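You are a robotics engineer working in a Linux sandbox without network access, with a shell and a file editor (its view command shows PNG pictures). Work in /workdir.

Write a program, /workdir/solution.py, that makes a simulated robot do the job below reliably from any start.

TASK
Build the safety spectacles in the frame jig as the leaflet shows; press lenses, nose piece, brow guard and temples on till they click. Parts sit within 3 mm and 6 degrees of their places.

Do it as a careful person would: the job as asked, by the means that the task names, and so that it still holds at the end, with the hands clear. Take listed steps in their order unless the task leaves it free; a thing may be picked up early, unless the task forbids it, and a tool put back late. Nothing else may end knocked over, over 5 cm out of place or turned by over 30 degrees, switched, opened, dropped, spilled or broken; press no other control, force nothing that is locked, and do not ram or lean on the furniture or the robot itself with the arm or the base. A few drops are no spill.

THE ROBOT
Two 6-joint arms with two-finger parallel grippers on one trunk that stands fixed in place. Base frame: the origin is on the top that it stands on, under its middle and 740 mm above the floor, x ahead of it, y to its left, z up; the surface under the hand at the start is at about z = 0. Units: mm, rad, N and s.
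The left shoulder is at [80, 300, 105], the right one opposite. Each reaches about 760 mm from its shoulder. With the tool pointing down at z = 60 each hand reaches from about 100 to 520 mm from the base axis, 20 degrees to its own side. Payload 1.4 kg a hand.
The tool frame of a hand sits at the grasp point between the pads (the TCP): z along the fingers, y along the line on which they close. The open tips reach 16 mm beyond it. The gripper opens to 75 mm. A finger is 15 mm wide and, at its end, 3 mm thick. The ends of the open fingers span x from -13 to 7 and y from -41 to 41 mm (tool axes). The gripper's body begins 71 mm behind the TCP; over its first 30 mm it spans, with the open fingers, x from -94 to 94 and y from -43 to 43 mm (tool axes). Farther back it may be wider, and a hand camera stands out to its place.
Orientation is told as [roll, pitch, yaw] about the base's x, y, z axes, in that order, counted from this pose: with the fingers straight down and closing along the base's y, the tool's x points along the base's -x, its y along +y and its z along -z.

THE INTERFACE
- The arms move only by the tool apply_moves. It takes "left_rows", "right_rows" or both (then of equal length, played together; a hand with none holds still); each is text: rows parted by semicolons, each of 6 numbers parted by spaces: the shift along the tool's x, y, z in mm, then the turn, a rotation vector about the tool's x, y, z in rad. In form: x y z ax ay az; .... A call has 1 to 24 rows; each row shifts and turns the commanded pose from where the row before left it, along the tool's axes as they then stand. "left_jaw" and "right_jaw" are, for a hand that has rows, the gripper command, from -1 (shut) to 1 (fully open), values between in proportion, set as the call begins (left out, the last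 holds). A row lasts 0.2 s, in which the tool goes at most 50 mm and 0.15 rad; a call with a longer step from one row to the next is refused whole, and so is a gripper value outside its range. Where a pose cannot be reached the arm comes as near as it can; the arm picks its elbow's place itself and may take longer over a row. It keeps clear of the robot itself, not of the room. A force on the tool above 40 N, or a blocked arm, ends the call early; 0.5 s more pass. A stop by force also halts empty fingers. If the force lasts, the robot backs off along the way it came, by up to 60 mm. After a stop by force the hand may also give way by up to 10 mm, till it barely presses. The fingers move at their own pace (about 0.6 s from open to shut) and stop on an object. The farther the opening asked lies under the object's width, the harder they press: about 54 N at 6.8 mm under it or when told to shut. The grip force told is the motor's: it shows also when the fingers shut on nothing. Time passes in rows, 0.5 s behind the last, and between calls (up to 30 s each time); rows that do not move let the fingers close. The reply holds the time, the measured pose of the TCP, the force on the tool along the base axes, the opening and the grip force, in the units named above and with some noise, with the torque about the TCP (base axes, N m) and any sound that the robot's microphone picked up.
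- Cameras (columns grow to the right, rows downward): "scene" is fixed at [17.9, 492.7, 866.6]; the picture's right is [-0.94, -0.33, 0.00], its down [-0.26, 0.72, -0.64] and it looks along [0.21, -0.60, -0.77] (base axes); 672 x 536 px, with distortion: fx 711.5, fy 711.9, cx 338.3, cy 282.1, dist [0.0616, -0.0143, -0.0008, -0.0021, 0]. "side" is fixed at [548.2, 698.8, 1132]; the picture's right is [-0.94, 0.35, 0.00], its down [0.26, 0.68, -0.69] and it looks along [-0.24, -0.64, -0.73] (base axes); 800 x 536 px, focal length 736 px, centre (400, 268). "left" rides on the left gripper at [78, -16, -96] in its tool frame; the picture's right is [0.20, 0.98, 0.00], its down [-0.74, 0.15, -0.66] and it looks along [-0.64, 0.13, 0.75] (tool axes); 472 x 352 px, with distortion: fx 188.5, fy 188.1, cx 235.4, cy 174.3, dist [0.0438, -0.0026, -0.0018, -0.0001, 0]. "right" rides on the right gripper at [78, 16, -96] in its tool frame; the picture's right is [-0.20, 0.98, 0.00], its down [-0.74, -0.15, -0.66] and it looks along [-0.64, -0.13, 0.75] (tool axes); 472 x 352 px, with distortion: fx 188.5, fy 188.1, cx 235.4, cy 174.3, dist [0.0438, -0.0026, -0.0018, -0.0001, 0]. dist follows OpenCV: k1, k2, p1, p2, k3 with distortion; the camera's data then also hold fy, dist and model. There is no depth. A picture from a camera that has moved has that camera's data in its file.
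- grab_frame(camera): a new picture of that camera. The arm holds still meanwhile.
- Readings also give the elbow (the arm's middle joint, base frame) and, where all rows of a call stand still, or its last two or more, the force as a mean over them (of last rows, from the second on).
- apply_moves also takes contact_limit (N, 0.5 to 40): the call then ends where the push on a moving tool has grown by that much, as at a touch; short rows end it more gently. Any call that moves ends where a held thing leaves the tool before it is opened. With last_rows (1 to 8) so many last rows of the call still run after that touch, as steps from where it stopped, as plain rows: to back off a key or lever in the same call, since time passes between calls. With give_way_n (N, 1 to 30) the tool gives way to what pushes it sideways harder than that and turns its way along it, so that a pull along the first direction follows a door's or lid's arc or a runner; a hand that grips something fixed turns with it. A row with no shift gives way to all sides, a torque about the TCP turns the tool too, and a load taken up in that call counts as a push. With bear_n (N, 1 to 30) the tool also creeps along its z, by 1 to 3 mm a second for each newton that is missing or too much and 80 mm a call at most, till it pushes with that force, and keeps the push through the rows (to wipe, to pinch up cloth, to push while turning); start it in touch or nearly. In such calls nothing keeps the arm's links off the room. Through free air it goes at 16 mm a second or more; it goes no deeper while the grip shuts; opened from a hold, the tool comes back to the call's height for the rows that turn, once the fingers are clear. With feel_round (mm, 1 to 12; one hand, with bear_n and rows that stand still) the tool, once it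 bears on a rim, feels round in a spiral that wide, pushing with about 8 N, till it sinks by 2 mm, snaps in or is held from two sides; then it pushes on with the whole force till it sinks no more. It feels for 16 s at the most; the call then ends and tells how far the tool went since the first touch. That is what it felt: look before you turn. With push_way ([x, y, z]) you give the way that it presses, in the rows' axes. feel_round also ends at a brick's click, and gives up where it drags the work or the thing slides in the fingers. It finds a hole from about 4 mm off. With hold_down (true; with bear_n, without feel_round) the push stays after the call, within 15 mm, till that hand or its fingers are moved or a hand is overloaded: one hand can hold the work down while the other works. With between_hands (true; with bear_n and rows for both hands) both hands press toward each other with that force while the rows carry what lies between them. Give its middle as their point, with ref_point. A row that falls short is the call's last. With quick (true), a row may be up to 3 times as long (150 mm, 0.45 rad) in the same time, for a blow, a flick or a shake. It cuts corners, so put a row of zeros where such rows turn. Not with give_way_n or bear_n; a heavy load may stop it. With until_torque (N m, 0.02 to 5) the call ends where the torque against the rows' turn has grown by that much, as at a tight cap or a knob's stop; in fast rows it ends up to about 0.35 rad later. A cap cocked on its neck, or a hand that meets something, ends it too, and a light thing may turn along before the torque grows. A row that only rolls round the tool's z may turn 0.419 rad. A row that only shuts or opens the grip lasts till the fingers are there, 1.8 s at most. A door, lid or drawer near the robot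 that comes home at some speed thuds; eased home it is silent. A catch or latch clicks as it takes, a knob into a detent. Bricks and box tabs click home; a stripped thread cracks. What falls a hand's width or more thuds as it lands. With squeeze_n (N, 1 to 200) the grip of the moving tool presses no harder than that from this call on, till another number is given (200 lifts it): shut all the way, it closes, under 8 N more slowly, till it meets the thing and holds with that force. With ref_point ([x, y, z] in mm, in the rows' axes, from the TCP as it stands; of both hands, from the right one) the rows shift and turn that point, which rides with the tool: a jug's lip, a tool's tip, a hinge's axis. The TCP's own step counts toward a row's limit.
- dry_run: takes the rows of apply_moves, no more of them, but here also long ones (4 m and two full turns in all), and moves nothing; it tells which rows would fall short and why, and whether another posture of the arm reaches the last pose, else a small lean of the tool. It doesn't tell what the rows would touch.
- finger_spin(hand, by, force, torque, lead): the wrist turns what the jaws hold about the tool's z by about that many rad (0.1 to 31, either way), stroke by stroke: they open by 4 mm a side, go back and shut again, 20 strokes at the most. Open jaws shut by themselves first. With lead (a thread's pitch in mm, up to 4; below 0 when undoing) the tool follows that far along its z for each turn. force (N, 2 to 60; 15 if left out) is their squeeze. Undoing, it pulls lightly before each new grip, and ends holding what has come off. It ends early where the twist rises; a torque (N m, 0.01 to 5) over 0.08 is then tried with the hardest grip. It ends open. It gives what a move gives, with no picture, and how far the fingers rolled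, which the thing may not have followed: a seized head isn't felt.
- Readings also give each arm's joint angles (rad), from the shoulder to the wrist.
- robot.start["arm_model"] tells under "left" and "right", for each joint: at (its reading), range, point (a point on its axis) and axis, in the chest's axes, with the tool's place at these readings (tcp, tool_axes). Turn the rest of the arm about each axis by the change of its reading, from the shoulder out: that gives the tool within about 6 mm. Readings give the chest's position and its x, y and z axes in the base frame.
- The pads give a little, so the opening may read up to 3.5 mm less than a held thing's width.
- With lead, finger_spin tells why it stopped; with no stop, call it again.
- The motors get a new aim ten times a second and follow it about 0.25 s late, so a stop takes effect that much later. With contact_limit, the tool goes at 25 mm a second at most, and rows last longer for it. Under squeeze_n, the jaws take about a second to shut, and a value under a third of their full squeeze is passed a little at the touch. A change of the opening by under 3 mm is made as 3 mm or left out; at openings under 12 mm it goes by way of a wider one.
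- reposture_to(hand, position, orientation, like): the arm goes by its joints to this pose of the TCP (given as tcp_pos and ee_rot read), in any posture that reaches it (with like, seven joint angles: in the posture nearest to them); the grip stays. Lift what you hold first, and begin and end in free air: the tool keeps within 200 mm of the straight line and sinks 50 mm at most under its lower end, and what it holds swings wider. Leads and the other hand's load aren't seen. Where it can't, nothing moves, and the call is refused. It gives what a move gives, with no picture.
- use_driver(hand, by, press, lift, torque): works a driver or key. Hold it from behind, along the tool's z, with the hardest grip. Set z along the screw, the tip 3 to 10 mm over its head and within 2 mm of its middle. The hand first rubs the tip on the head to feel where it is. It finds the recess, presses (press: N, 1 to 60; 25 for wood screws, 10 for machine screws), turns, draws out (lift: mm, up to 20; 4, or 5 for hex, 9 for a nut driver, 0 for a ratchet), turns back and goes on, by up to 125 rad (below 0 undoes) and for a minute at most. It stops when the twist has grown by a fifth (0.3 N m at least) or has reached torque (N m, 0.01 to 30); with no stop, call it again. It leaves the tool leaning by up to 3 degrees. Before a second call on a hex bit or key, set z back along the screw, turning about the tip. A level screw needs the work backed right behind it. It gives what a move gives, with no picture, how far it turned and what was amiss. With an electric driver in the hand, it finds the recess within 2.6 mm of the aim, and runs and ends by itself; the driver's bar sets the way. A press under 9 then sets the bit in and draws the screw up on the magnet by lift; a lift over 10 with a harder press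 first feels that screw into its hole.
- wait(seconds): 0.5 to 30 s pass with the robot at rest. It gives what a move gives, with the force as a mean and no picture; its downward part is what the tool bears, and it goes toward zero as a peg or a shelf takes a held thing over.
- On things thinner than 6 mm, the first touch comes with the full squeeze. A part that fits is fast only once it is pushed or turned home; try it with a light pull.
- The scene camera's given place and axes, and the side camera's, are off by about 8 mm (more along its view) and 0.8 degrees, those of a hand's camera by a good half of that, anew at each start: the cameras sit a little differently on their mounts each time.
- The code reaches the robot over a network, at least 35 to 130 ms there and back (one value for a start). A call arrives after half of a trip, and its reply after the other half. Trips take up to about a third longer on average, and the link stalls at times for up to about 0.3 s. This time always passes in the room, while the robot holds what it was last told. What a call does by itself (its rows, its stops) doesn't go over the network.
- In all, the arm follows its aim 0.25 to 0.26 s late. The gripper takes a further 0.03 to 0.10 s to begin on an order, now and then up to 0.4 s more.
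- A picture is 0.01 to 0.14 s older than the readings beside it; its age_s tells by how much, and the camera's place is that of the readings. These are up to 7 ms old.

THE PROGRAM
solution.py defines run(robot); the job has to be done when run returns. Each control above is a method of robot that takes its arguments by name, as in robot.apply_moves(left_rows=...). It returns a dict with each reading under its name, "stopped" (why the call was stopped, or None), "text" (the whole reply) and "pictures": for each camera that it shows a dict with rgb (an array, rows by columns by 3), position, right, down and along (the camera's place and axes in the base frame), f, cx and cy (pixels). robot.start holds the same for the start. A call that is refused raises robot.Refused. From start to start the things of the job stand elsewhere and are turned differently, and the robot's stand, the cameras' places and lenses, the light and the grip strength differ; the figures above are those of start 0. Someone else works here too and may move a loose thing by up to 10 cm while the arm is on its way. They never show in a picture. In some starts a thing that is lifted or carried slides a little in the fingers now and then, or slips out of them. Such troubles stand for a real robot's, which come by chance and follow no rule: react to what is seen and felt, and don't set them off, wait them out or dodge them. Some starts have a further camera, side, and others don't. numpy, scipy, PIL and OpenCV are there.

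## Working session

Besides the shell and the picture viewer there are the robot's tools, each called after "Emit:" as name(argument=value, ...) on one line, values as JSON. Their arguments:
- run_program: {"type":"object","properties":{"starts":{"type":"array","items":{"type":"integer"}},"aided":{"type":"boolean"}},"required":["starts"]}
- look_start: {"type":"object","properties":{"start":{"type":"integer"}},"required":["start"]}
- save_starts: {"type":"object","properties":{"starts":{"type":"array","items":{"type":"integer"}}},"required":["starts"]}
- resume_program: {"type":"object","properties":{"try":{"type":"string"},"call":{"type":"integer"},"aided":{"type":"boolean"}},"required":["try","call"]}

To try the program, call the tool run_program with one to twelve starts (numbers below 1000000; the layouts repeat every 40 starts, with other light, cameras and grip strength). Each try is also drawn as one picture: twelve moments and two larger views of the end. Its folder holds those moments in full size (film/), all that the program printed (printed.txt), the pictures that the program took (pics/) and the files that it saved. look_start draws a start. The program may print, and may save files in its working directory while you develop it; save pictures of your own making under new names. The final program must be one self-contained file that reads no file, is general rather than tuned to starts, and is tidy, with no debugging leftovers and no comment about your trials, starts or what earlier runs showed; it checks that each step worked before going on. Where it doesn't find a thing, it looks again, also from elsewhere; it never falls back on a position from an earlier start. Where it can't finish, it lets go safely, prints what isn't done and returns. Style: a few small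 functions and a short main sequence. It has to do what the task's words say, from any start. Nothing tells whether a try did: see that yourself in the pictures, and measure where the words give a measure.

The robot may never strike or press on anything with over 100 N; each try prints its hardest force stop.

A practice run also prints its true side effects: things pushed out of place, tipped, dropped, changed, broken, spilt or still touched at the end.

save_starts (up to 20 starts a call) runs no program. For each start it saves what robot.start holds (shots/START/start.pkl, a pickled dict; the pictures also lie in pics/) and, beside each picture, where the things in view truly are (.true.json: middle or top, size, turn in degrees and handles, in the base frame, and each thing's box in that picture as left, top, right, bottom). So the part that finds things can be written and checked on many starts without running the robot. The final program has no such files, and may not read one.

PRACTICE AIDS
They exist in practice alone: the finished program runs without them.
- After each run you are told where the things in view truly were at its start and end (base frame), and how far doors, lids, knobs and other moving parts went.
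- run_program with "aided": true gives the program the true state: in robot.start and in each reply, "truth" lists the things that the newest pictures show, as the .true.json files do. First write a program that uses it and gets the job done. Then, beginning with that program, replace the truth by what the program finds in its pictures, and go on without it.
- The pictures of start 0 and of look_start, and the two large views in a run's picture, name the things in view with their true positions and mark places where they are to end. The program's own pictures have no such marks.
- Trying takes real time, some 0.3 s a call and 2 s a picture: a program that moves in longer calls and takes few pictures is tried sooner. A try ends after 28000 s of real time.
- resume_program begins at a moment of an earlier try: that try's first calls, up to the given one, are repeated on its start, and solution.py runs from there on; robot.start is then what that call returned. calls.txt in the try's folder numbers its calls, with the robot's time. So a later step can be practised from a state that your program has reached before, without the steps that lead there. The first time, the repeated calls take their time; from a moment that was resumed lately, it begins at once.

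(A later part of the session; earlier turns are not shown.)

```bash
cd /workdir; cat src/f_look.py; 
```

```text
# ---------------------------------------------------------------- looking

def hidden(bench, view, *without):
    """What the robot and the fitted parts cover in a view, but for some parts or an arm's fingers."""
    things = [(part.shape.solids, part.place) for part in bench.parts if part.fitted and part not in without]
    things += [(BASES + MAST * int(view.camera[2, 3] > 600), np.eye(4))]
    balls = []
    for arm in (bench.right, bench.left):
        things.append((finger_solids(arm.opening()) * (arm not in without) + palm_solids(arm.opening()), arm.tool()))
        things += [(arm.load.shape.solids, arm.tool() @ arm.held)] if arm.load and arm.load not in without else []
        (centres,), radii = arm.body(arm.angles(), 0)
        balls += zip(carry(inv(view.camera), centres[:21]), radii)
    mask = view.mask(things)
    for centre, radius in balls:
        if centre[2] > 3 * radius:
            size = FINE * view.focal[0] * radius / centre[2]
            cv2.circle(mask, view.spots(centre[None])[0].astype(int), int(size), 1, -1)
    return mask


def viewpoints(bench, arm, point, distance, toward=(0, 0, -1), spread=0.35):
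    """Clear joint angles from which the hand's camera sees a point over the fingers, in about the direction toward."""
    ray = np.array([-0.3, -0.06 * np.sign(arm.eye[1, 3]), 0.95])
    back = inv(pose(Rotation.align_vectors([ray], [(0, 0, 1)])[0].as_matrix(), arm.eye[:3, 3] + distance * ray))
    along = pose(Rotation.align_vectors([toward], [(0, 0.01, 1)])[0].as_matrix(), point)
    leans = sorted(bench.dice.normal(0, spread, (300, 2)), key=norm)
    angles, room = arm.solve([along @ twist(turn(z=bench.dice.uniform(0, 360)), np.r_[0, 0, 0, lean, 0]) @ back
                              for lean in leans])
    angles = angles[room > 0.08][:80]
    return angles[bench.room(arm, angles, arm.opening()) > 15] if len(angles) else angles


def look_at(bench, arm, point, distance, toward=(0, 0, -1), spread=0.35, unlike=()):
    """A view of a point from about so far, if possible from elsewhere than the views in unlike."""
    for wider in (1, 1.15, 1.3, 1.6):
        options = viewpoints(bench, arm, point, distance * wider, toward, spread * wider ** 2)
        if len(options):
            costs = norm(options - arm.angles(), axis=1) + np.arange(len(options)) / 8
            for view in unlike:
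                costs -= np.minimum(norm((arm.chain(options)[0] @ arm.eye - view.camera)[:, :3, 3], axis=1), 100) / 6
            bench.travel(arm, options[np.argmin(costs)])
            return arm.look()
    raise NoWay("no clear place to look from")


def find_eye(arm):
    """Learns where the camera truly sits from its picture of the open fingers."""
    view, opening = arm.look(), arm.opening()
    view.camera = arm.eye
    palm = view.mask([(palm_solids(opening), np.eye(4))])
    fit = fit_near(Shape(finger_solids(opening), GREY), view, palm, np.eye(4), doubt(6, 0.3), 5)
    print("eye", arm.side, fmt(fit.place), round(fit.quality, 2), fit.values[-1])  #D
    arm.eye = inv(fit.place) @ arm.eye if fit.quality > 0.7 else arm.eye
    return fit.quality > 0.7


def fixed_views(bench):
    """Views from the fixed cameras, set right by the frame once that is found."""
    for camera in sorted(set(bench.robot.start["pictures"]) - {"left", "right"}):
        picture = bench.robot.grab_frame(camera=camera)["pictures"][camera]
        view = View(picture, camera_pose(picture))
        if bench.frame is not None:
            fit = fit_near(FRAME, view, hidden(bench, view), bench.frame, doubt(15, 0.8), 15)
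            view.camera = bench.frame @ inv(fit.place) @ view.camera if fit.quality > 0.7 else view.camera
        yield view


def overviews(bench, near=None):
    """Views of the bench: of a point from the right hand, from the fixed cameras, then of one place after another."""
    views = []
    for _ in range(0 if near is None else 3):
        with suppress(NoWay):
            views.append(look_at(bench, bench.right, near, 210, unlike=views))
            yield views[-1]
    if bench.frame is not None:
        bench.park(bench.right)
    yield from fixed_views(bench)
    for reach, bearing in product((260, 400, 170), (25, -15, 55, 5, -45, 40)):
        point = np.r_[bench.right.pivots[0, :2], 0] + carry(turn(z=bearing), (reach, 0, 0))
        with suppress(NoWay):
            yield look_at(bench, bench.right, point, 250)


def spot_frame(bench, view):
    fits = spot(view, hidden(bench, view), FRAME, UPRIGHT, lambda point: 100 < point[0] < 480 and abs(point[1]) < 500)
    return fits[0].place if fits and fits[0].quality > 0.6 and fits[0].misfit < 0.12 else None


def find_frame(bench):
    for view in overviews(bench):
        place = spot_frame(bench, view)
        if place is not None:
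            bench.frame = flat(place)
            return
    raise Trouble("the frame is not to be seen")


def calibrate(bench, arm, count, distance):
    """Learns the errors of an arm's joint readings from views of the frame; the right arm also fixes its place."""
    seen, used, first = arm.seen, [arm.angles()] + [readings for readings, _ in arm.seen], flat(bench.frame)
    scales = np.r_[[0.04] * 6, 2, 2, 2, [20, 20, 0.05] if arm is bench.right else [0.1, 0.1, 0.001]]

    def adopt(values):
        arm.bias, bench.frame = values[:6], twist(first, np.r_[values[9:11], 0, 0, 0, values[11]])
        arm.move_base(shift(*(arm.home - arm.tool(arm.zero + arm.bias) - arm.base)[:3, 3] + values[6:9]))

    def misses(shares):
        adopt(shares * scales)
        cameras = arm.chain([readings + arm.bias for readings, _ in seen])[0] @ arm.eye
        steps = gap(cameras @ np.array([local for _, local in seen]) @ shift(z=25), bench.frame @ shift(z=25))
        return np.r_[(steps * [1, 1, 1, 150, 100, 150]).ravel(), shares]

    for attempt in range(count + 8):
        options = viewpoints(bench, arm, carry(bench.frame, (0, 0, 25)), distance + 10 * attempt % 70, spread=0.45)
        if len(options):
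            novelty = norm((options[:, None] - used) * [3, 2, 2, 2, 2, 1], axis=2).min(1)
            used.append(options[np.argmax(novelty) if seen else 0])
            bench.travel(arm, used[-1])
            view = arm.look()
            guess = bench.frame if len(seen) > 1 else spot_frame(bench, view)
            fit = fit_near(FRAME, view, hidden(bench, view), bench.frame if guess is None else guess, doubt(15, 5), 6)
            print("cal", fmt(fit.place, bench.frame), round(fit.quality, 2), fit.counts, fit.values[-1].round(2))  #D
            if fit.quality > 0.7 and fit.counts[0] > 150:
                seen.append((arm.angles() - arm.bias, inv(view.camera) @ fit.place))
                result = least_squares(misses, np.zeros(12), loss="soft_l1").x
                adopt(result * scales)
        if len(seen) >= count:
            print("bias", arm.side, arm.bias * 1e3, arm.base[:3, 3], fmt(bench.frame), np.std(misses(result)[:-12].reshape(-1, 6), 0))  #D
            return
    raise Trouble("the frame is not to be seen from the hand")


def known_things(bench, part, view):
    """What in a view is known not to be a part that is looked for."""
    things = [(other.shape.solids, shift(*step) @ other.place) for other in bench.parts
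              if other.place is not None and other is not part for step in around(4)[:7 if other.shape is TEMPLE else 1]]
    alike = part.shape is TEMPLE or part.shape.paint is BLACK and not part.handled
    return hidden(bench, view, part) | view.mask(things + [(FRAME.solids, bench.frame)] * alike)


def on_bench(bench, part, point):
    """Whether a point is where a part may be. One that was dropped may have gone farther."""
    x, y, _ = carry(inv(bench.frame), point)
    on_jig = abs(x) < 95 and abs(y) < 45
    return -340 - 100 * part.handled < x < 335 and -290 - 40 * part.handled < y < 210 and not (on_jig and part.stands())


def spot_part(bench, part, view, kind):
    """Fits of a kind of part to what in a view may be the part."""
    return spot(view, known_things(bench, part, view), kind.shape, kind.ways_to_lie(), partial(on_bench, bench, part))


def sighting(bench, part, view, shunned):
    """Roughly where a view shows a part, away from shunned points, or None. Where it fell, a poor likeness will do."""
    for fit in spot_part(bench, part, view, part):
        middle = carry(fit.place, part.shape.middle)
        fallen = part.lost_at is not None and norm(middle - part.lost_at) < 120
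        if ((fit.quality > 0.45 and fit.misfit < 0.13 or fallen and fit.quality > 0.3)
                and all(norm((middle - point)[:2]) > 25 for point in shunned)):
            print("found", bench.robot.n, part.name, middle, round(fit.quality, 2), round(fit.misfit, 3))  #D
            return fit.place
    return None


def search(bench, parts, shunned=()):
    """Finds roughly where parts are."""
    for view in overviews(bench, parts[0].lost_at):
        for part in parts:
            taken = [twin.middle() for twin in bench.twins(part) if twin.place is not None and twin.stands()]
            if part.place is None:
                bench.note(part, sighting(bench, part, view, [*shunned, *taken]))
        if all(part.place is not None for part in parts):
            return
    raise Trouble("not to be seen: " + ", ".join(part.name for part in parts if part.place is None))


def refit(bench, view, part, place, doubts):
    fit = fit_near(part.shape, view, hidden(bench, view, part), place, doubts, 2.5)
    print("  refit", bench.robot.n, part.name, fit.values[:6] * DEG, round(fit.quality, 2), fit.counts, fit.values[-1].round(2))  #D
    snap(bench, [view], part, fit.place)  #D
    return fit


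def same_patch(patch, view, cover, shape):
    """The patch in another view that shows the same thing, in a list that is empty if there is none."""
    eye = patch.view.camera[:3, 3]
    line = eye + np.outer(np.linspace(0, 70, 30) - eye[2], patch.ray / patch.ray[2]) - view.camera[:3, 3]
    options = [(norm(np.cross(line, other.ray), axis=1).min() / shape.size + abs(np.log(other.span / patch.span)) / 10, other)
               for other in patches(view, cover, shape, lambda point: True)]
    return [other for miss, other in sorted(options, key=lambda option: option[0])[:1] if miss < 0.3]


def look_over(bench, part, place, spread=0.35, unlike=()):
    """A close view of a part at a place: from above, and of a thin part that stands or lies on edge also from the side."""
    side = place[:3, 0] * np.sign(place[1, 0] + place[0, 0] / 3) * (not part.crown and abs(place[2, 0]) < 0.5)
    distance = max(150, 1.45 * part.shape.size)
    return look_at(bench, bench.right, carry(place, part.shape.middle), distance, -UP - 0.7 * side, spread, unlike)


def fit_loose(bench, part, fits):
    """The fit of a part to the patch of the first of some fits and to a view from elsewhere. It may lean on things."""
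    shape, first = part.shape, fits[0].patch
    view = look_over(bench, part, fits[0].place, 0.45, [first.view])
    cover = known_things(bench, part, view)

    def fitted(guess, doubts):
        middle, back = shift(*carry(guess, shape.middle)), shift(*-carry(guess, shape.middle)) @ guess
        sights = sights_of(shape, first.view, first.hidden, lambda values: twist(middle, values) @ back)
        sights += sights_of(shape, view, cover, lambda values: twist(twist(middle, values), values[6:]) @ back)
        return Fit(sights, np.r_[doubts, doubt(1, 0.5)], (6, 4, 3, 2, 2))

    pair = [first] + same_patch(first, view, cover, shape)
    guesses = [lay(shape, rest, pair, bench.dice)[0][1] for rest in part.ways_to_lie()]
    leaning = [fitted(guess, doubt(8, 20)) for guess in guesses + [fit.place for fit in fits[:2]]]
    leaning = sorted(leaning, key=lambda fit: -fit.score * (carry(fit.place, shape.points)[:, 2].min() > -4))
    lying = [fitted(part.settled(fit.place), doubt([8, 8, 2], [1, 1, 15])) for fit in leaning[:2] + fits[:1]]
    fit = max(lying + leaning[:1], key=lambda fit: fit.score * (1.15 if fit in lying else 1))
    print("  loose", bench.robot.n, part.name, len(pair), carry(fit.place, part.shape.middle), fit.place[2, :3], fit.qualities, [round(f.score) for f in lying], [round(f.score) for f in leaning])  #D
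    snap(bench, [first.view, view], part, fit.place)  #D
    return fit


def close_look(bench, part, kind, view):
    """The fit of a kind of part to a view of where the part should be, or None."""
    def way(fit):
        return norm(carry(fit.place, kind.shape.middle) - part.middle())

    reach = 130 if not part.stands() else 90 if part.shape is TEMPLE else 35
    fits = [fit for fit in spot_part(bench, part, view, kind) if way(fit) < reach]
    print("locate", bench.robot.n, kind.name, " ".join(f"{f.quality:.2f}/{f.misfit:.3f}/{f.counts[0]}" for f in fits))  #D
    if part.stands():
        fit = max((refit(bench, view, kind, kind.settled(guess), doubt([5, 5, 1.5], [1, 1, 5]))
                   for guess in [fit.place for fit in fits[:1]] + [part.place]), key=lambda fit: fit.score)
    elif fits:
        fit = fit_loose(bench, kind, fits)
    else:
        return None
    return fit if fit.share > 0.55 else None


def socket_down(bench, part):
    """The nose piece's pose with its two like faces told apart: the lower one has the dark socket."""
    normal = part.place[:3, 2] * np.sign(part.place[:3, 2] @ (bench.right.pivots[0] + 900 * UP - part.middle()))
    views = []
    for _ in range(4):
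        views.append(look_at(bench, bench.right, part.middle(), 140, -UP - normal, 0.25, views))
        place = refit(bench, views[-1], part, part.place, doubt(2, 2)).place
        camera = carry(inv(place), views[-1].camera[:3, 3]) - 6 * UP
        if abs(camera[2]) > 0.4 * norm(camera):
            face = carry(place, list(product((-4.2, 0, 4.2), (-1.5, 0, 1.5), [12 * (camera[2] > 0)])))
            rim, middle, other_rim = views[-1].colours(views[-1].project(face).reshape(3, 3, 2))[..., 1].mean(1)
            print("  socket", bench.robot.n, camera / norm(camera), rim, middle, other_rim)  #D
            flipped = (middle < 0.75 * min(rim, other_rim)) == (camera[2] > 0)
            return part.place @ shift(z=12) @ turn(y=180) if flipped else part.place
    return part.place


def locate(bench, part):
    """Finds from close by just how a part lies; where it is not, searches again."""
    shunned, views = [], []
    for _ in range(12):
        if part.place is None:
            search(bench, [part], shunned)
        try:
            views.append(look_over(bench, part, part.place, unlike=views))
        except NoWay:
            shunned, views, part.place = shunned + [part.middle()], [], None
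            continue
        kinds = [part] + [twin for twin in bench.twins(part)
                          if twin.shape is not part.shape and not (twin.handled or part.handled)]
        fits = {kind: close_look(bench, part, kind, views[-1]) for kind in kinds}
        kind = max(kinds, key=lambda kind: fits[kind].score if fits[kind] else 0)
        if kind is not part:
            part.place, views = kind.place, []
        if fits[kind]:
            bench.note(kind, fits[kind].place)
            if kind is part:
                return
        elif len(views) > 2 and part.stands():
            part.handled, views = True, []
        elif len(views) > 1 and not part.stands():
            shunned, views, part.place = shunned + [part.middle()], [], None
    raise Trouble(f"the {part.name} is not to be seen from close by")


FIRM, IN_HAND, SLID = doubt(0.6, 0.5), doubt([2, 0.7, 2], [0.7, 2, 0.7]), doubt([6, 0.7, 6], [0.7, 15, 0.7])


def slid(held, step):
    """The pose in the tool of a part that has slid about the fingertips."""
    return twist(TIPS, step) @ inv(TIPS) @ held


def sight_frame(bench, view):
    """Notes how the frame, with the parts that are fast on it, lies as the right hand has it before it."""
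    guess, fast = flat(bench.frame), [part for part in bench.parts if part.fitted and part.crown]
    sights = [Sight(FRAME, view, hidden(bench, view) | view.mask([(JIG_STOPS, guess)]), partial(twist, guess))]

    def where(k, values):
        return twist(guess, values) @ shift(*values[6 + 2 * k:8 + 2 * k]) @ fast[k].seat

    for k, part in enumerate(fast):
        cover = hidden(bench, view, *bench.parts[:max(bench.parts.index(part) + 1, 2)])
        sights.append(Sight(part.shape.faces[0][-1], view, cover, partial(where, k)))
    doubts = np.r_[doubt([3, 3, 1.5], [0.5, 0.5, 1]), [0.5] * 2 * len(fast)]
    fit = Fit(sights, doubts, (7, 5, 3, 2, 2))
    fit = fit if fit.share > 0.75 else max(fit, best_fit(sights, doubts, around(3)[1:]), key=lambda fit: fit.score)
    print("  frame", bench.robot.n, fmt(fit.place), round(fit.share, 2), fit.qualities, fit.counts, fit.values[6:6 + 2 * len(fast)])  #D
    if max(fit.share, fit.quality - 0.2) < 0.45:
        snap(bench, [view], None, bench.frame, "lost")  #D
        raise Trouble("the frame is not in its place")
    bench.frame = fit.place
    for part in bench.parts:
        part.place = bench.frame @ part.seat if part.fitted else part.place


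def seen_home(bench, part):
    """Whether a look from one place or another, over the frame's middle, shows a part in its seat."""
    views, outward = [], bench.frame[:3, 0] * np.sign(part.seat[0, 3])
    for _ in range(4):
        views.append(look_at(bench, bench.right, part.middle(), 160, 0.8 * outward - UP, unlike=views))
        sight_frame(bench, views[-1])
        fit = refit(bench, views[-1], part, part.place, doubt([1, 1, 2], 1.5))
        if (fit.qualities > (0.5, 0.6)).any() and fit.counts.sum() > 40 and apart(fit.place, part.place)[0] < 4:
            return True
    return False


def sight_load(bench, view, touching=False):
    """Notes how the part sits in the right hand. Its touch on the peg or rim tells the depth that a picture doesn't."""
    part, held, tool = bench.right.load, bench.right.held, bench.right.tool()
    sights = sights_of(part.shape, view, hidden(bench, view, part), lambda values: tool @ slid(held, values))

    def felt(values):
        feet = carry(inv(bench.frame @ part.seat) @ sights[0].where(values), part.feet)
        return (feet[:, 2].min() - part.entry) / 0.3 * touching

    fit = Fit(sights, FIRM * ([4, 1, 4, 1, 1, 1] if touching else 1), (2, 2, 2), felt=felt)
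    for doubts, tilts, gain in ((IN_HAND, [0], 1.2), (SLID, (-0.25, 0, 0.25), 1.8)):
        if fit.qualities[0 if part.shape is TEMPLE else -1] < 0.7:
            starts = [(x, 0, z, 0, tilt, 0) for x, z, tilt in product((-4, 0, 4), (-2, 2), tilts)]
            moved = best_fit(sights, doubts, starts, felt=felt)
            print("   moved?", moved.values[:6] * DEG, moved.qualities, moved.counts, round(moved.score / (fit.score + 1), 2))  #D
            fit = moved if moved.score > gain * fit.score and moved.share > 0.55 else fit
    bench.right.held = slid(held, fit.values)
    print("  load", bench.robot.n, "touch" * bool(touching), fit.values[:6] * DEG, fit.qualities, fit.counts, fit.values[6:], "off", fmt(fit.place, bench.frame @ part.seat))  #D
    snap(bench, [view], part, fit.place, "touch" * bool(touching))  #D


def feel_eye(bench):
    """Learns how far the right fingertips are from their camera by touching the frame's brow with them."""
    arm, brow = bench.right, shift(47, 20, FRAME_TOP) @ turn(z=90) @ DOWN
    arm.jaws(0)
    bench.travel(arm, arm.hover(bench.frame @ brow @ inv(TIPS), TIPS, 20))
    arm.nudge(arm.hover(bench.frame @ brow @ inv(TIPS), TIPS, 12))
    sight_frame(bench, arm.look())
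    arm.line_up(TIPS, bench.frame @ brow, 1)
    found = arm.feel(TIPS, FRAME_TOP + 3, FRAME_TOP - 9)
    sight_frame(bench, arm.look())
    local = inv(bench.frame) @ arm.tool()
    arm.rise(40)
    bench.open(arm, 75)
    if not found:
        raise Trouble("the frame is not to be felt")
    ray = (TIPS - arm.eye)[:3, 3]
    arm.eye = shift(*ray * ((local @ lowest_tip(local))[2, 3] - FRAME_TOP) / (local[2, :3] @ ray)) @ arm.eye
    print("felt eye", fmt(local @ TIPS)[:3], local[2, :3])  #D


def sight_hands(bench, part, giver, mm, degrees):
    """Learns from both hands' cameras how a part sits in the giver's hand and how the hands stand to each other."""
    right, left, held = bench.right, bench.left, giver.held
    views, tools = {arm: arm.look() for arm in (right, left)}, {arm: arm.tool() for arm in (right, left)}
    tips = tools[left] @ TIPS

    def error(values):
        return twist(tips, values[6:]) @ inv(tips)

    def seen(owner, looker, local):
        """Where the camera of one hand, taken to be where it is read, sees what rides with either hand."""
        def where(values):
            moves = {right: np.eye(4), left: error(values)}
            return inv(moves[looker]) @ moves[owner] @ tools[owner] @ local(values)
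        return where

    sights = [sight for arm, view in views.items() for sight in
              sights_of(part.shape, view, hidden(bench, view, part), seen(giver, arm, partial(slid, held)))]
    sights += [Sight(Shape(finger_solids(arm.opening()), GREY, 2.5), views[other], hidden(bench, views[other], arm),
                     seen(arm, other, lambda values: np.eye(4))) for arm, other in ((right, left), (left, right))]
    fit = best_fit(sights, np.r_[IN_HAND, doubt(mm, degrees)], [np.r_[0, 0, 0, 0, 0, 0, step] for step in around(mm)])
    print("  hands", bench.robot.n, "slid", fit.values[:6] * DEG, "left", fit.values[6:12] * DEG, fit.qualities, fit.counts)  #D
    if fit.qualities[:-2].max() < 0.5 or mm > 3 and fit.qualities[-2:].max() < 0.5:
        raise Trouble(f"the {part.name} is not as expected in the hand")
    giver.held = slid(held, fit.values)
    left.move_base(error(fit.values))
    views[left].camera = error(fit.values) @ views[left].camera  #D
    snap(bench, views.values(), part, giver.tool() @ giver.held, "hands")  #D
```

```bash
cd /workdir; sed -n 1,300p src/g_job.py; 
```

```text
# ---------------------------------------------------------------- taking parts

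def usable(bench, arm, part, place, grips, lift, slack):
    """The cost of each grip in which the arm can hold the part at a place and lift it; inf where it can't."""
    costs, widths = np.full(len(grips), np.inf), np.array([grip.width for grip in grips])
    tools = place @ np.array([grip.tool @ grip.skew for grip in grips]).reshape(-1, 4, 4)
    steep = np.flatnonzero(tools[:, 2, 2] < -0.3)
    if len(steep):
        (low, spare), (high, high_spare) = arm.solve(tools[steep]), arm.solve(shift(z=lift) @ tools[steep])
        spare = np.minimum(spare, high_spare)
        for width in set(widths[steep][spare > 0.05]):
            alike = (widths[steep] == width) & (spare > 0.05)
            way = np.linspace(low[alike], high[alike], 3).reshape(-1, 6)
            clear = bench.room(arm, way, width + slack, part).reshape(3, -1).min(0)
            costs[steep[alike]] = np.where(clear > 0.5, 0.1 / spare[alike] + 5 / clear, np.inf)
    return costs + [grip.cost for grip in grips] + 5 * np.arccos(np.clip(-tools[:, 2, 2], -1, 1))


def seat_costs(bench, part, grips):
    place = bench.frame @ part.seat @ shift(z=min(part.entry, 2))
    costs = usable(bench, bench.right, part, place, grips, part.entry + 14, 4)
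    return np.where([grip.cost < ROUGH for grip in grips], costs, np.inf)


def table_costs(bench, part, place, grips):
    return usable(bench, bench.right, part, place, grips, 25, 10)


def widest(bench, arm, angles, width, part):
    """The widest opening about a part that the things around leave room for."""
    return width + next((slack for slack in (40, 28, 18, 12) if bench.room(arm, [angles], width + slack, part)[0] > 3), 8)


def close_on(arm, part, place, grip):
    held = inv(arm.tool()) @ place
    arm.jaws(0, part.squeeze)
    print("  closed", arm.robot.n, arm.side, arm.opening(), "miss", fmt(inv(held), grip.tool))  #D
    if not 0.4 * grip.width < arm.opening() < grip.width + 3:
        arm.jaws(grip.width + 14)
        arm.glide(arm.tool() @ shift(z=-25))
        raise Trouble(f"the fingers missed the {part.name}")
    squared = slid(held, -gap(held @ grip.tool @ TIPS, TIPS) * [0, 1, 0, 1, 0, 1])
    arm.load, arm.grip, arm.held = part, Grip(grip.tool, arm.opening(), grip.cost), squared


def look_again(bench, part, depth):
    """Corrects a part's place from where the right hand is; its height is known within depth."""
    fit = refit(bench, bench.right.look(), part, part.place, doubt([3, 3, depth], [0.7, 0.7, 2]))
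    if fit.quality < 0.3 or apart(fit.place, part.place)[0] > 10:
        raise Trouble(f"the {part.name} is not where it was")
    part.place = fit.place


def feel_top(arm, part, tool):
    """Corrects the height of a flat part by touching its top with the shut fingertips."""
    top, tip, opening = carry(part.place, UP * part.crown / 2) + UP * part.crown / 2, lowest_tip(tool), arm.opening()
    arm.jaws(0)
    arm.glide(arm.tool(arm.hover(shift(*top - (tool @ tip)[:3, 3]) @ tool, tip, 8)))
    found = arm.feel(tip, top[2] + 1, top[2] - 8)
    rise = arm.level(tip) + FLEX - top[2]
    print("  top", arm.robot.n, found, round(rise, 2))  #D
    arm.land(tip, top[2] + rise + 10)
    arm.jaws(opening)
    if not found:
        raise Trouble(f"the {part.name} is not to be felt")
    part.place = shift(z=rise) @ part.place


def pick(bench, part, grip):
    """Takes a part up from where it lies. At a tall one that has fallen, the fingertips go down to the table."""
    arm, tool, part.misses = bench.right, grip.tool @ grip.skew, part.misses + 1
    flat_top = part.shape.high[2] < 8 or part.shape is NOSE and abs(part.place[2, 2]) > 0.98
    print("  pick", part.name, (tool @ TIPS)[:3, 3], "z", (part.place @ tool)[:3, 2], "y", (part.place @ tool)[:3, 1], round(grip.width, 1))  #D
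    bench.open(arm, widest(bench, arm, arm.reach(part.place @ tool), grip.width, part))
    bench.travel(arm, arm.hover(part.place @ tool, TIPS, 25))
    look_again(bench, part, 1)
    if flat_top:
        feel_top(arm, part, part.place @ tool)
    arm.nudge(arm.hover(part.place @ tool, TIPS, 11))
    look_again(bench, part, 0.1 if flat_top else 1)
    tips = part.place @ tool @ TIPS
    arm.line_up(TIPS, tips, 0.7)
    if not part.crown and tips[2, 3] < carry(part.place, part.shape.points)[:, 2].min() + 7:
        arm.feel(TIPS, tips[2, 3], tips[2, 3] - 1.5)
    elif arm.settle(TIPS, tips[2, 3]) > 3:
        raise Trouble(f"the hand is held up over the {part.name}")
    place, part.handled = part.place, True
    close_on(arm, part, place, grip)
    part.place, part.misses = None, 0
    arm.rise(25)


def let_go(bench, arm):
    part, arm.load = arm.load, None
    arm.jaws(widest(bench, arm, arm.angles(), arm.opening(), part))


def put_down(bench, arm, place):
    part = arm.load
    bench.travel(arm, arm.reach(shift(z=25) @ place @ inv(arm.held)))
    arm.glide(arm.tool(arm.hover(place @ inv(arm.held), arm.held, 8)))
    arm.feel(arm.held, place[2, 3], place[2, 3] - 10)
    part.place = part.settled(arm.tool() @ arm.held)
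    let_go(bench, arm)
    arm.rise(25)


def free_places(bench, arm, part, rest):
    """Poses of a part, in a rest, on free table before an arm."""
    base, dice = np.r_[arm.pivots[0, :2], 0], bench.dice
    blocks = [box for box in bench.blocks(part) if box[1][:2].min() < 1000]
    for _ in range(300):
        point = base + carry(turn(z=dice.uniform(-50, 75) * -np.sign(base[1])), (dice.uniform(200, 400), 0, 0))
        place = shift(*point) @ turn(z=dice.uniform(0, 360)) @ rest
        if clearance(blocks, carry(place, part.shape.points[::10])) > 30:
            yield place


def set_aside(bench, arm):
    """Sets a hand's load down on free table, with the fingers over it; if possible before the right arm."""
    part, grip = arm.load, arm.grip._replace(tool=inv(arm.held))
    rest = DOWN @ arm.held
    rest = shift(z=-min(carry(rest, part.shape.points)[:, 2].min(), -18)) @ rest
    for before in (bench.right, arm):
        for place in free_places(bench, before, part, rest):
            if usable(bench, arm, part, place, [grip], 25, 10)[0] < np.inf:
                return put_down(bench, arm, place)
    raise Trouble(f"no room to set the {part.name} down")


def leaning(grip, rest):
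    """A rest, leaning a little if the fingers then come more from above, so that a part drops into it; or None."""
    tool = rest @ grip.tool
    pitch = np.degrees(np.arctan2(tool[2, 0], -tool[2, 2]))
    lean = np.sign(pitch) * np.clip(abs(pitch) - 25, 0, 30 if rest[2, 2] > 0.9 else 16)
    if abs(pitch - lean) < (36 if rest[2, 2] > 0.9 else 46) and abs(tool[2, 1]) < 0.3:
        return twist(rest, np.r_[0, 0, 0, -np.radians(lean) * tool[:3, 1]])
    return None


def stages(part, wanted):
    """The rests in which a part may be set down, each with the grips that lead on from there to a wanted one."""
    for rest in part.stages:
        yield rest, wanted
        wanted = wanted + [grip for grip in part.grips if leaning(grip, rest) is not None]


def spare_place(bench, part, grip, rest, wanted):
    """A pose on free table where the right hand can let the part drop into a rest for a wanted grip, or None."""
    options, lean = [], leaning(grip, rest)
    for place in free_places(bench, bench.right, part, rest) if lean is not None else ():
        release = on_table(part.shape, place @ inv(rest) @ lean)
        cost = table_costs(bench, part, shift(z=1) @ release, [grip])[0]
        cost += 2 * table_costs(bench, part, place, wanted).min() if cost < np.inf else 0
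        options += [(cost, release)] if cost < np.inf else []
        if len(options) > 4:
            break
    return min(options, key=lambda option: option[0])[1] if options else None


MEETING = np.array([270, -60, 150])


def between_hands(held, width, grips):
    """How far a hand that takes a part in each of the grips stays from the hand that holds it."""
    points, radii = hand_balls(width + 12)
    giving = points[None], radii
    tools = held @ np.array([grip.tool for grip in grips])
    room = np.zeros(len(grips))
    for each in {grip.width for grip in grips}:
        alike, (points, radii) = np.array([grip.width == each for grip in grips]), hand_balls(each + 24)
        room[alike] = np.min([between_bodies((carry(tools[alike] @ shift(z=-back), points), radii), giving)
                              for back in (0, 20)], 0)
    return room


def meeting(bench, part, giver, held, width, grip):
    """The giver's joint angles at which the other hand can best take the part in a grip, or None."""
    taker, dice = giver.other, bench.dice
    places = np.array([pose(axes, MEETING + dice.uniform([-30, -20, -20], [50, 80, 40]))
                       for axes in Rotation.random(4000, random_state=dice).as_matrix()])
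    for arm, tool in ((giver, inv(held)), (taker, grip.tool)):
        places = places[(places @ tool)[:, :3, 2] @ np.r_[(MEETING - arm.pivots[0])[:2] / 500, -0.7] > 0.3]
    if len(places):
        (giving, a), (taking, b) = giver.solve(places @ inv(held)), taker.solve(places @ grip.tool)
        waiting, c = taker.solve(places @ grip.tool @ shift(z=-35))
        spare = np.min([a, b, c, giver.solve(places @ inv(held) @ shift(z=-35))[1]], 0)
        for k in [k for k in np.argsort(-spare) if spare[k] > 0.15][:30]:
            bare = giver.body(giving[k], width + 12, loaded=False)
            if (bench.room(taker, [taking[k], waiting[k]], grip.width + 24, part, bare).min() > 3
                    and bench.room(giver, [giving[k]], width, part, taker.body(bench.parking(taker), 0, False))[0] > 10):
                return giving[k]
    return None


def next_grip(bench, part, giver, given, wanted, need):
    """A grip, so many mm clear of the given one, in which the other hand can take over on the way to a wanted grip."""
    grips = wanted if giver is bench.left else part.grips[::len(part.grips) // 600 + 1]
    rooms = between_hands(inv(given.tool), given.width, grips)
    costs = [grip.cost + 40 / room + bench.dice.uniform(0, 2) if room > need else np.inf
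             for grip, room in zip(grips, rooms)]
    for grip in [grips[k] for k in np.argsort(costs) if costs[k] < np.inf][:4 if need > 3 and grips is wanted else 40]:
        if ((grips is wanted or next_grip(bench, part, bench.left, grip, wanted, 8))
                and meeting(bench, part, giver, inv(given.tool), given.width, grip) is not None):
            return grip
    return None


def hand_over(bench, part, giver, wanted):
    taker = giver.other
    grip = next_grip(bench, part, giver, giver.grip._replace(tool=inv(giver.held)), wanted, 3)
    angles = meeting(bench, part, giver, giver.held, giver.opening(), grip) if grip else None
    if angles is None:
        raise Trouble(f"no way to pass the {part.name} from hand to hand")
    print("  pass", taker.side, (grip.tool @ TIPS)[:3, 3], "z", grip.tool[:3, 2], "x", grip.tool[:3, 0], between_hands(giver.held, giver.opening(), [grip]))  #D
    bench.travel(giver, angles)
    bench.open(taker, grip.width + 24)
    bench.travel(taker, taker.reach(giver.tool() @ giver.held @ grip.tool @ shift(z=-35)))
    for back, mm in ((14, 6), (0, 2), (0, 1.5)):
        sight_hands(bench, part, giver, mm, mm / 4)
        taker.glide(giver.tool() @ giver.held @ grip.tool @ shift(z=-back), 5)
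    close_on(taker, part, giver.tool() @ giver.held, grip)
    let_go(bench, giver)
    giver.glide(giver.tool() @ shift(z=-35))
    bench.park(giver)


def table_turn(bench, part, grip, wanted):
    """Where the part could be set down from a grip to be taken anew, or None."""
    places = (spare_place(bench, part, grip, rest, onward) for rest, onward in stages(part, wanted))
    return next((place for place in places if place is not None), None)


def askew(grips, place):
    """The steeper of some grips, with the hand turned a little one way or another: the fingers square the part."""
    skews = [TIPS @ turn(x=lean, z=spin) @ inv(TIPS) for lean, spin in product((-14, 0, 14), (-16, 0, 16)) if lean or spin]
    return [grip._replace(skew=skew) for grip in grips if (place @ grip.tool)[2, 2] < -0.8 for skew in skews]


def ranked(bench, part, grips, costs):
    """The usable grips, best first. After picks that failed, chance has a say."""
    costs = costs + bench.dice.uniform(0, 1.5 * part.misses, len(costs))
    return [grips[k] for k in np.argsort(costs) if costs[k] < np.inf]


def first_grip(bench, part, at_seat, wanted):
    """The best grip on the part as it lies: one that suits its seat, else one that leads on to a wanted grip."""
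    costs = table_costs(bench, part, part.place, part.grips)
    print(part.name, "grips", np.isfinite(at_seat).sum(), np.isfinite(costs).sum(), "best", (costs / 2 + at_seat).min(), at_seat.min())  #D
    for grip in ranked(bench, part, part.grips, costs / 2 + at_seat):
        return grip
    square = [grip for grip in part.grips if grip.cost < DIAGONAL]
    for grips in (square, askew(square, part.place), part.grips, askew(part.grips, part.place)):
        grips = ranked(bench, part, grips, table_costs(bench, part, part.place, grips))
        for rest, onward in stages(part, wanted):
            able = [grip for grip in grips if leaning(grip, rest) is not None]
            for grip in sorted(able, key=lambda grip: (leaning(grip, rest) @ grip.tool)[2, 2] > -0.8)[:8]:
                if spare_place(bench, part, grip, rest, onward) is not None:
                    return grip
        for grip in grips[:12]:
            if next_grip(bench, part, bench.right, grip, wanted, 8):
                return grip
    raise Trouble(f"no way to grip the {part.name}")


def fell_in(bench, part):
    """Whether a part that was dropped lies on its seat. Only a temple has to be gripped to be pressed home."""
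    mm, degrees = apart(part.place, bench.frame @ part.seat @ shift(z=2 * part.clicks))
    return part.lost_at is not None and part.shape is not TEMPLE and mm < 3 and degrees < 9


def fetch(bench, part):
    """Gets the part into the right hand in a grip that suits its seat, unless it lies there. Returns such a grip."""
    right, at_seat = bench.right, seat_costs(bench, part, part.grips)
    wanted = [grip._replace(cost=cost) for grip, cost in zip(part.grips, at_seat) if cost < at_seat.min() + 2]
    for _ in range(10 * bool(wanted)):
        if bench.left.load:
            hand_over(bench, part, bench.left, wanted)
        elif not right.load:
            locate(bench, part)
            part.place = socket_down(bench, part) if part.shape is NOSE else part.place
            seated, part.lost_at = fell_in(bench, part), None
            if seated:
                return part.grips[np.argmin(at_seat)]
            pick(bench, part, first_grip(bench, part, at_seat, wanted))
        elif seat_costs(bench, part, [right.grip])[0] < np.inf:
            return right.grip
        elif (place := table_turn(bench, part, right.grip._replace(tool=inv(right.held)), wanted)) is not None:
            put_down(bench, right, place)
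        else:
            hand_over(bench, part, right, wanted)
    raise Trouble(f"no grip on the {part.name} that suits its seat")


# ---------------------------------------------------------------- fitting parts

def offset(bench, part):
    """How far the held part is beside its seat, and how high its feet are over it."""
```

```bash
cd /workdir; sed -n 300,560p src/g_job.py; 
```

```text
    """How far the held part is beside its seat, and how high its feet are over it."""
    local = inv(bench.frame @ part.seat) @ bench.right.tool() @ bench.right.held
    return local[:2, 3], carry(local, part.feet)[:, 2]


def likeliest(misses):
    """Where the way into the seat most likely is, after landings that missed it."""
    spots = np.array(list(product(np.linspace(-2, 2, 21), repeat=2)))
    chance = np.exp(-(spots ** 2).sum(1))
    for miss in misses:
        chance *= 1 - 0.8 * np.exp(-1.5 * ((spots - miss) ** 2).sum(1))
    return spots[np.argmax(chance)]


def land_at(bench, part, aim, inward, depth=7):
    """Lowers the held part at a spot beside its seat. Tells whether something has held it up within a depth."""
    arm, clear = bench.right, UP + bench.frame[:3, :3] @ inward
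    spot = part.seat @ shift(*aim, part.entry)
    height = 10 if part.shape is GUARD else 7
    arm.nudge(arm.hover(bench.frame @ spot @ shift(*inward) @ inv(arm.held), arm.held, height), clear=clear)
    for within in (0.6, 0.35):
        sight_work(bench)
        goal = bench.frame @ spot
        arm.line_up(arm.held, goal, within, clear)
    held_up = arm.feel(arm.held, goal[2, 3] - 1, goal[2, 3] - depth)
    state(bench, part, f"landed {aim}")  #D
    return held_up


def sight_work(bench, touching=False):
    view = bench.right.look()
    sight_frame(bench, view)
    sight_load(bench, view, touching)


def sunk(bench, part):
    return part.entry - offset(bench, part)[1].max()


def back_up(bench, part):
    if sunk(bench, part) > 5:
        bench.right.rise(sunk(bench, part) + 7, 4)
    else:
        bench.right.land(bench.right.held, (bench.frame @ part.seat)[2, 3] + part.entry + 8)


def feel_peg(bench, part):
    """Learns how deep a part sits in the fingers by setting it down on its short peg, well beside the hole."""
    for _ in range(2):
        held_up = land_at(bench, part, (3.5 if part.shape is NOSE else 7, 0), np.zeros(3), 11)
        sight_work(bench, held_up)
        back_up(bench, part)
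        if held_up:
            return
    raise Trouble(f"the peg of the {part.name} is not to be felt")


def landings(bench, part):
    """Lowers the held part onto its peg or rim again and again, and yields whenever it has gone on."""
    arm, misses = bench.right, []
    inward = np.array([-np.sign(part.seat[0, 3]), 0, 0]) * (part.shape is TEMPLE)
    above = part.seat @ shift(*8 * inward + UP * (part.entry + 18))
    bench.travel(arm, arm.reach(bench.frame @ above @ inv(arm.held)))
    if part.shape is NOSE:  # it is still squeezed out of shape
        sight_frame(bench, arm.look())
    else:
        sight_work(bench)
    if part.crown and part.sink:
        feel_peg(bench, part)
    for _ in range(12):
        held_up = land_at(bench, part, likeliest(misses), inward)
        sight_work(bench, held_up and -7 < sunk(bench, part) < (part.sink or 4))
        beside = offset(bench, part)[0]
        off = norm(beside)
        if off < 3.5 and sunk(bench, part) > part.sink if part.sink else off < 1.6 and sunk(bench, part) > -1.5:
            yield
        elif part.sink:
            misses.append(beside)
        back_up(bench, part)
    raise Trouble(f"the {part.name} does not find its seat")


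def press(bench, part, rider):
    """Presses harder and harder till the part clicks, and once more. Tells whether it has stayed in."""
    arm, start = bench.right, bench.right.angles()
    for force in (7, 13, 18, 22, 26, 30, 34):
        clicked = arm.clicks > 0
        arm.push(start, rider, force)
        state(bench, part, force, rider)  #D
        if clicked or (arm.tool(start) @ rider - arm.tool() @ rider)[2, 3] > 16:
            break
    arm.push(start, rider, 2)
    return arm.clicks > 0


def press_crown(bench, part, grip):
    """Presses a part that lies in its seat with the shut fingertips, turned as in a grip."""
    arm = bench.right
    tip = lowest_tip(part.place @ grip.tool)
    crown = part.seat @ pose(grip.tool[:3, :3], (0, 1.5, part.crown + 2))
    arm.jaws(0)
    above = arm.hover(bench.frame @ crown @ inv(tip), tip, 10)
    if apart(arm.tool(), arm.tool(above))[0] > 50:
        bench.travel(arm, arm.hover(bench.frame @ crown @ inv(tip), tip, 25))
    arm.glide(arm.tool(above))
    sight_frame(bench, arm.look())
    goal = bench.frame @ crown
    arm.line_up(tip, goal, 0.6)
    clicked = arm.feel(tip, goal[2, 3] + 1, goal[2, 3] - 6) and press(bench, part, tip)
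    arm.rise(20)
    return clicked


def slide_down(bench, part):
    """Takes a part down the hinge's tongue. Tells whether it is home."""
    arm = bench.right
    arm.glide(bench.frame @ part.seat @ shift(z=-1) @ inv(arm.held), 2.5)
    state(bench, part, "down")  #D
    if part.clicks:
        return press(bench, part, arm.held)
    arm.feel(arm.held, arm.level(arm.held) - 2, (bench.frame @ part.seat)[2, 3] - 5)
    sight_work(bench)
    return abs(offset(bench, part)[1].max()) < 3


def withdraw(bench, part):
    """Lets go of a part in its seat and draws the fingers off, watching that the frame does not come along."""
    arm = bench.right
    let_go(bench, arm)
    part.place, part.fitted, start = bench.frame @ part.seat, True, arm.tool()
    for _ in range(3):
        with suppress(Trouble):
            arm.glide(shift(z=4) @ start @ shift(z=-18), 6)
            return sight_frame(bench, arm.look())
        arm.glide(start, 4)
        arm.glide(shift(*bench.frame[:3, 0] * np.sign((inv(bench.frame) @ start)[0, 3]) * 8) @ start, 4)
        start = arm.tool()
    raise Trouble("the frame is not in its place")


def place_on_seat(bench, part):
    for _ in landings(bench, part):
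        if part.crown or slide_down(bench, part):
            return withdraw(bench, part)


def mount(bench, part):
    """Puts a part on its seat and checks that it is home: it has clicked, or for a shield, it is seen there."""
    arm = bench.right
    grip = arm.grip if part.fitted else fetch(bench, part)
    if arm.load:
        place_on_seat(bench, part)
    part.place, part.fitted = bench.frame @ part.seat, True
    for _ in range(2):
        if part.crown and arm.clicks < 1:
            press_crown(bench, part, grip)
    if not (arm.clicks > 0 if part.clicks else seen_home(bench, part)):
        part.fitted, part.lost_at = False, None if part.clicks else part.middle() * [1, 1, 0]
        raise Trouble(f"the {part.name} is not home")
    print("FITTED", part.name, bench.robot.n)  #D


# ---------------------------------------------------------------- the job

TRIES = 8


def learn_hands(bench):
    """Lifts the hands clear and finds where their cameras sit."""
    for arm in (bench.right, bench.left):
        arm.glide(shift(z=50) @ arm.tool() @ turn(y=-12), 30)
        for _ in range(4):
            if find_eye(arm):
                break
            arm.glide(shift(x=-30, z=10) @ arm.tool() @ turn(y=-8, z=20), 30)
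    bench.park(bench.left)


def learn_right_arm(bench):
    find_frame(bench)
    calibrate(bench, bench.right, 5, 175)
    feel_eye(bench)
    calibrate(bench, bench.right, 8, 175)


def survey(bench):
    """Finds all parts, the tall ones from close by."""
    search(bench, bench.parts[6:] + bench.parts[:6])
    bench.unseen = []
    for part in bench.parts[6:] + bench.parts[4:6]:
        locate(bench, part)


def learn_left_arm(bench):
    bench.park(bench.right)
    calibrate(bench, bench.left, 5, 230)
    bench.park(bench.left)


def back_off(bench):
    """Takes the hands off whatever they were at, and lets go of what may hang in them by an end."""
    for arm in (bench.left, bench.right):
        with suppress(Trouble):
            if arm.tool()[2, 3] < 110:
                arm.rise(20)
            elif not arm.load and apart(arm.tool(), arm.other.tool())[0] < 120:
                arm.jaws(45)
                arm.glide(arm.tool() @ shift(z=-35))
            if not arm.load and 0.4 < arm.opening() < 6:
                bench.open(arm, 30)
    with suppress(Trouble):
        if bench.frame is not None and not bench.left.load:
            bench.park(bench.left)


def clear_hands(bench):
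    """Sets down whatever the hands still hold and takes them away from the work."""
    for arm in sorted((bench.left, bench.right), key=lambda arm: bool(arm.load)):
        for _ in range(3):
            with suppress(Trouble):
                if arm.load:
                    set_aside(bench, arm)
                bench.park(arm)
                break
            back_off(bench)


def insist(bench, step, *arguments):
    """Does a step. After a trouble it backs off and does it again, every third time with empty hands."""
    for attempt in range(1, TRIES + 1):
        try:
            return step(bench, *arguments)
        except Trouble as trouble:
            print(f"Trouble {bench.robot.n}: {trouble}.")  #D
            if bench.robot.n > LIMIT: raise  #D
            print(f"Setback: {trouble}.")
            back_off(bench)
            if attempt == TRIES:
                raise
            if attempt % 3 == 0:
                clear_hands(bench)


def run(robot):
    bench = Bench(robot)
    to_do = list(bench.parts)
    with suppress(Trouble):
        for step in (learn_hands, learn_right_arm, survey, learn_left_arm):
            insist(bench, step)
        while to_do:
            checkpoint(bench, to_do[0])  #D
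            bench.right.clicks = 0
            insist(bench, mount, to_do[0])
            to_do.pop(0)
    clear_hands(bench)
    print("Not done: " + ", ".join(part.name for part in to_do) if to_do else "Done: all parts are home.")
```

```bash
cd /workdir; cat dev/harness.py; echo ------; cat dev/on.py; echo ------; cat dev/ex14.py; echo -----; cat dev/rp.py; echo ----; cat dev/ed.py; echo ---; cat dev/build.py; ls dev
```

```text
import pickle, time, traceback
np.set_printoptions(precision=2,suppress=True,linewidth=170)
LOG=[]; DEG=np.array([1,1,1,57.3,57.3,57.3])
class Rec:
    def __init__(s,robot): s._r=robot; s.start=robot.start; s.Refused=robot.Refused; s.truth={}; s.n=0; s.see(robot.start)
    def see(s,rep):
        for t in rep.get('truth') or []: s.truth[t['name']+(str(round(t['centre'][0]/30)) if t['name'] in('click temple',) else '')]=t
    def __getattr__(s,k):
        def call(**kw):
            rep=getattr(s._r,k)(**kw); s.see(rep); s.n+=1; s.last=rep
            LOG.append(dict(kind=k,n=s.n,kw=kw,rep=rep)); return rep
        return call
def note(tag,**kw): LOG.append(dict(kind='note',tag=tag,**kw))
def fmt(T,ref=np.eye(4)): return gap(inv(ref)@T,np.eye(4))*[1,1,1,57.3,57.3,57.3]
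def snap(b,views,part,place,tag=''):
    note('snap',views=[dict(camera=v.camera,rgb=v.rgb.clip(0,255).astype(np.uint8),f=v.focal[0],fy=v.focal[1],cx=v.centre[0],cy=v.centre[1],dist=v.lens) for v in views],n=b.robot.n,part=part and part.name,place=place,frame=b.frame,
         hands=[(a.opening(),a.tool()) for a in (b.right,b.left)],label=tag)
def state(b,part,tag,rider=None):
    R=b.right; rider=R.held if rider is None else rider; print('    ',tag,b.robot.n,fmt(R.tool()@rider,b.frame@part.seat)[:3 if rider is not R.held else 6],'F',R.reply['right_wrist_force'],'w',R.opening())
_run=globals().get('run')
def run(robot):
    r=Rec(robot); LOG.append(dict(kind='start',rep=robot.start)); t=time.process_time()
    try: globals().get('main',_run)(r)
    except Exception: print(traceback.format_exc()[-1500:])
    finally: pickle.dump(LOG,open('log.pkl','wb')); print('cpu %.0f s, %d pics'%(time.process_time()-t,sum(e['kind']=='grab_frame' for e in LOG)),r.n,'calls, fitted',sum(x.startswith('FITTED') for x in DBG)); open('dbg.txt','w').write(''.join(DBG))
ARMKEYS='pivots axes home bias base lags eye aim clicks held'.split()
def checkpoint(b,part):
    print('==',part.name,'call',b.robot.n,'t',b.right.reply['time_s'])
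    note('state',n=b.robot.n,part=part.name,state=pickle.dumps(dict(arms=[{k:getattr(a,k) for k in ARMKEYS}|dict(load=a.load and a.load.name,grip=a.grip and tuple(a.grip),zero=a.zero) for a in(b.right,b.left)],frame=b.frame,
        parts=[(p.place,p.fitted,p.handled) for p in b.parts],stands={p.name:s for p,s in b.stands.items()},pics={c:{k:v for k,v in p.items() if k!='rgb'} for c,p in b.robot.start['pictures'].items()})))
def restore(robot,blob):
    S=pickle.loads(blob); robot.start=dict(robot.start,pictures=S['pics']); b=Bench(robot); P={p.name:p for p in b.parts}
    for a,s in zip((b.right,b.left),S['arms']): a.__dict__.update(s); a.load=P.get(a.load); a.grip=a.grip and Grip(*a.grip)
    for p,s in zip(b.parts,S['parts']): p.place,p.fitted,p.handled=s
    b.frame=S['frame']; b.stands={P[k]:v for k,v in S['stands'].items()}; b.unseen=[]; return b
import builtins, io
DBG=[]; MAXT=9
def print(*a,**k):
    o=io.StringIO(); builtins.print(*a,file=o); t=o.getvalue(); DBG.append(t)
    if t.startswith(('Troub','Traceb','cpu','Not done','Done')) or FAKE: builtins.print(t,end='')
    if t.startswith('TROUBLE') and sum(x.startswith('TROUBLE') for x in DBG)>=MAXT: raise RuntimeError('too many troubles')
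FAKE=False
LIMIT=1300
------
# go on with the next part after a failure
TRIES=5
def main(robot):
    b=Bench(robot); bad=[]
    for step in (learn_hands, learn_right_arm, survey, learn_left_arm): insist(b,step)
    for p in b.parts:
        checkpoint(b,p); b.right.clicks=0
        try: insist(b,mount,p)
        except Trouble: bad.append(p.name); clear_hands(b)
        if robot.n>LIMIT or len(bad)>2: break
    clear_hands(b); print('Not done' if bad else 'Done',bad)
------
# drop each part once, some calls after its first lift
_send=Arm.send; _pick=pick; DROP={}; RD=None; LIMIT=1500
def pick(b,part,grip):
    global RD
    _pick(b,part,grip)
    RD=RD or np.random.default_rng(int(abs(b.right.bias[0])*1e6))
    DROP.setdefault(part.name,int(RD.choice([0,0,0,1,2,3])))
def send(self,**k):
    p=self.load
    if p and DROP.get(p.name,-1)>=0 and self.side+'_jaw' not in k:
        DROP[p.name]-=1
        if DROP[p.name]<0:
            key=self.side+'_rows'; rows=k[key].split(';'); _send(self,**{key:';'.join(rows[:max(1,int(len(rows)*RD.uniform(.3,1.1)))])})
            w=self.opening(); self.load=None; z='; '.join(['0 0 0 0 0 0']*3)
            _send(self,**{key:z,self.side+'_jaw':(w+7)/37.5-1}); _send(self,**{key:z,self.side+'_jaw':-1.})
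            p.place,p.lost_at=None,(self.tool()@TIPS)[:3,3]*[1,1,0]
            return f'dropped {p.name} at {(self.tool()@TIPS)[:3,3]}'
    return _send(self,**k)
Arm.send=send
-----
"""rebuild the bench at a picture of a logged run:  b,view=at(L,n)"""
from L import *
def at(L,n):
    st=Still(L[0]['rep']); st.n=n; b=Bench(st); S=[e for e in notes(L,'state') if e['n']<=n]; S=pickle.loads(S[-1]['state']); P={p.name:p for p in b.parts}
    for a,s in zip((b.right,b.left),S['arms']): a.__dict__.update(s); a.load=None
    for p,s in zip(b.parts,S['parts']): p.place,p.fitted,p.handled=s
    b.frame=S['frame']; b.stands={P[k]:v for k,v in S['stands'].items()}; b.unseen=[]
    for e in L:
        if e.get('n',0)>n: break
        if e['kind'] in('apply_moves','reposture_to'): b.right.reply=b.left.reply=e['rep']
        if e['kind']=='grab_frame': pic=e['rep']['pictures'][e['kw']['camera']]; cam=e['kw']['camera']
        if e['kind']=='note' and e['tag']=='snap' and e['n']<n: b.frame=e['frame']
    for p in b.parts:
        if p.fitted: p.place=b.frame@p.seat
    b.P=P; a=getattr(b,cam,None)
    return b,View(pic,a.tool()@a.eye if a else camera_pose(pic))
----
import glob
def find(f,a):
    fs=[f] if '/' in f else ['/workdir/src/'+f+'.py']+sorted(glob.glob('/workdir/src/*.py'))
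    for f in fs:
        if a in open(f).read(): return f
    print('NOT FOUND:',a[:90])
def sub(f,a,b,c=1):
    f=find(f,a)
    if not f: return
    s=open(f).read()
    if c and s.count(a)>1: return print('MANY:',a[:90])
    open(f,'w').write(s.replace(a,b))
def between(f,a,b,new):
    """replace from marker a up to (not including) marker b; b=None -> to the end"""
    f=find(f,a)
    if not f: return
    s=open(f).read(); i=s.index(a); j=len(s) if b is None else s.find(b,i+1)
    if j<0: return print('NO END:',b[:90])
    open(f,'w').write(s[:i]+new+s[j:])
---
import sys,glob,re
src=''.join(open(f).read() for f in sorted(glob.glob('src/*.py')))
if sys.argv[1:]==['final']:
    src='\n'.join(l for l in src.split('\n') if not l.endswith('#D'))
else:
    src+='\n'+open('dev/harness.py').read()+''.join(open(f'dev/{a}.py').read() for a in sys.argv[1:])
open('solution.py','w').write(src)
L.py
an10.py
an8.py
an9.py
arm.py
ba.py
ba2.py
base.py
build.py
c0.pkl
c0.py
cal.pkl
cal.py
cal2.py
cal3.py
cal4.pkl
cal4.py
cal5.py
calls.py
cmp.py
col.pkl
col.py
d.py
det.py
dry.py
ed.py
ex1.py
ex10.py
ex11.py
ex12.py
ex13.py
ex14.py
ex2.py
ex3.py
ex4.py
ex5.py
ex6.py
ex7.py
ex8.py
ex9.py
fake.py
fg.pkl
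fg0.py
fg1.py
fg2.pkl
fg2.py
fr.pkl
fr.py
fr2.pkl
fr3.pkl
geo.py
harness.py
kd.pkl
kd.py
kd2.py
kin.py
lo.py
lp.py
mont.py
ms.py
nz.py
on.py
plan.py
plan2.py
plan3.py
plot.py
q.py
q2.py
resume.py
rp.py
sag.pkl
sag.py
sag2.py
sh1.pkl
sh1.py
sh2.py
sh3.pkl
sh3.py
show.py
sl.py
sn.py
stiff.py
tr.py
tt.py
vis.py
```

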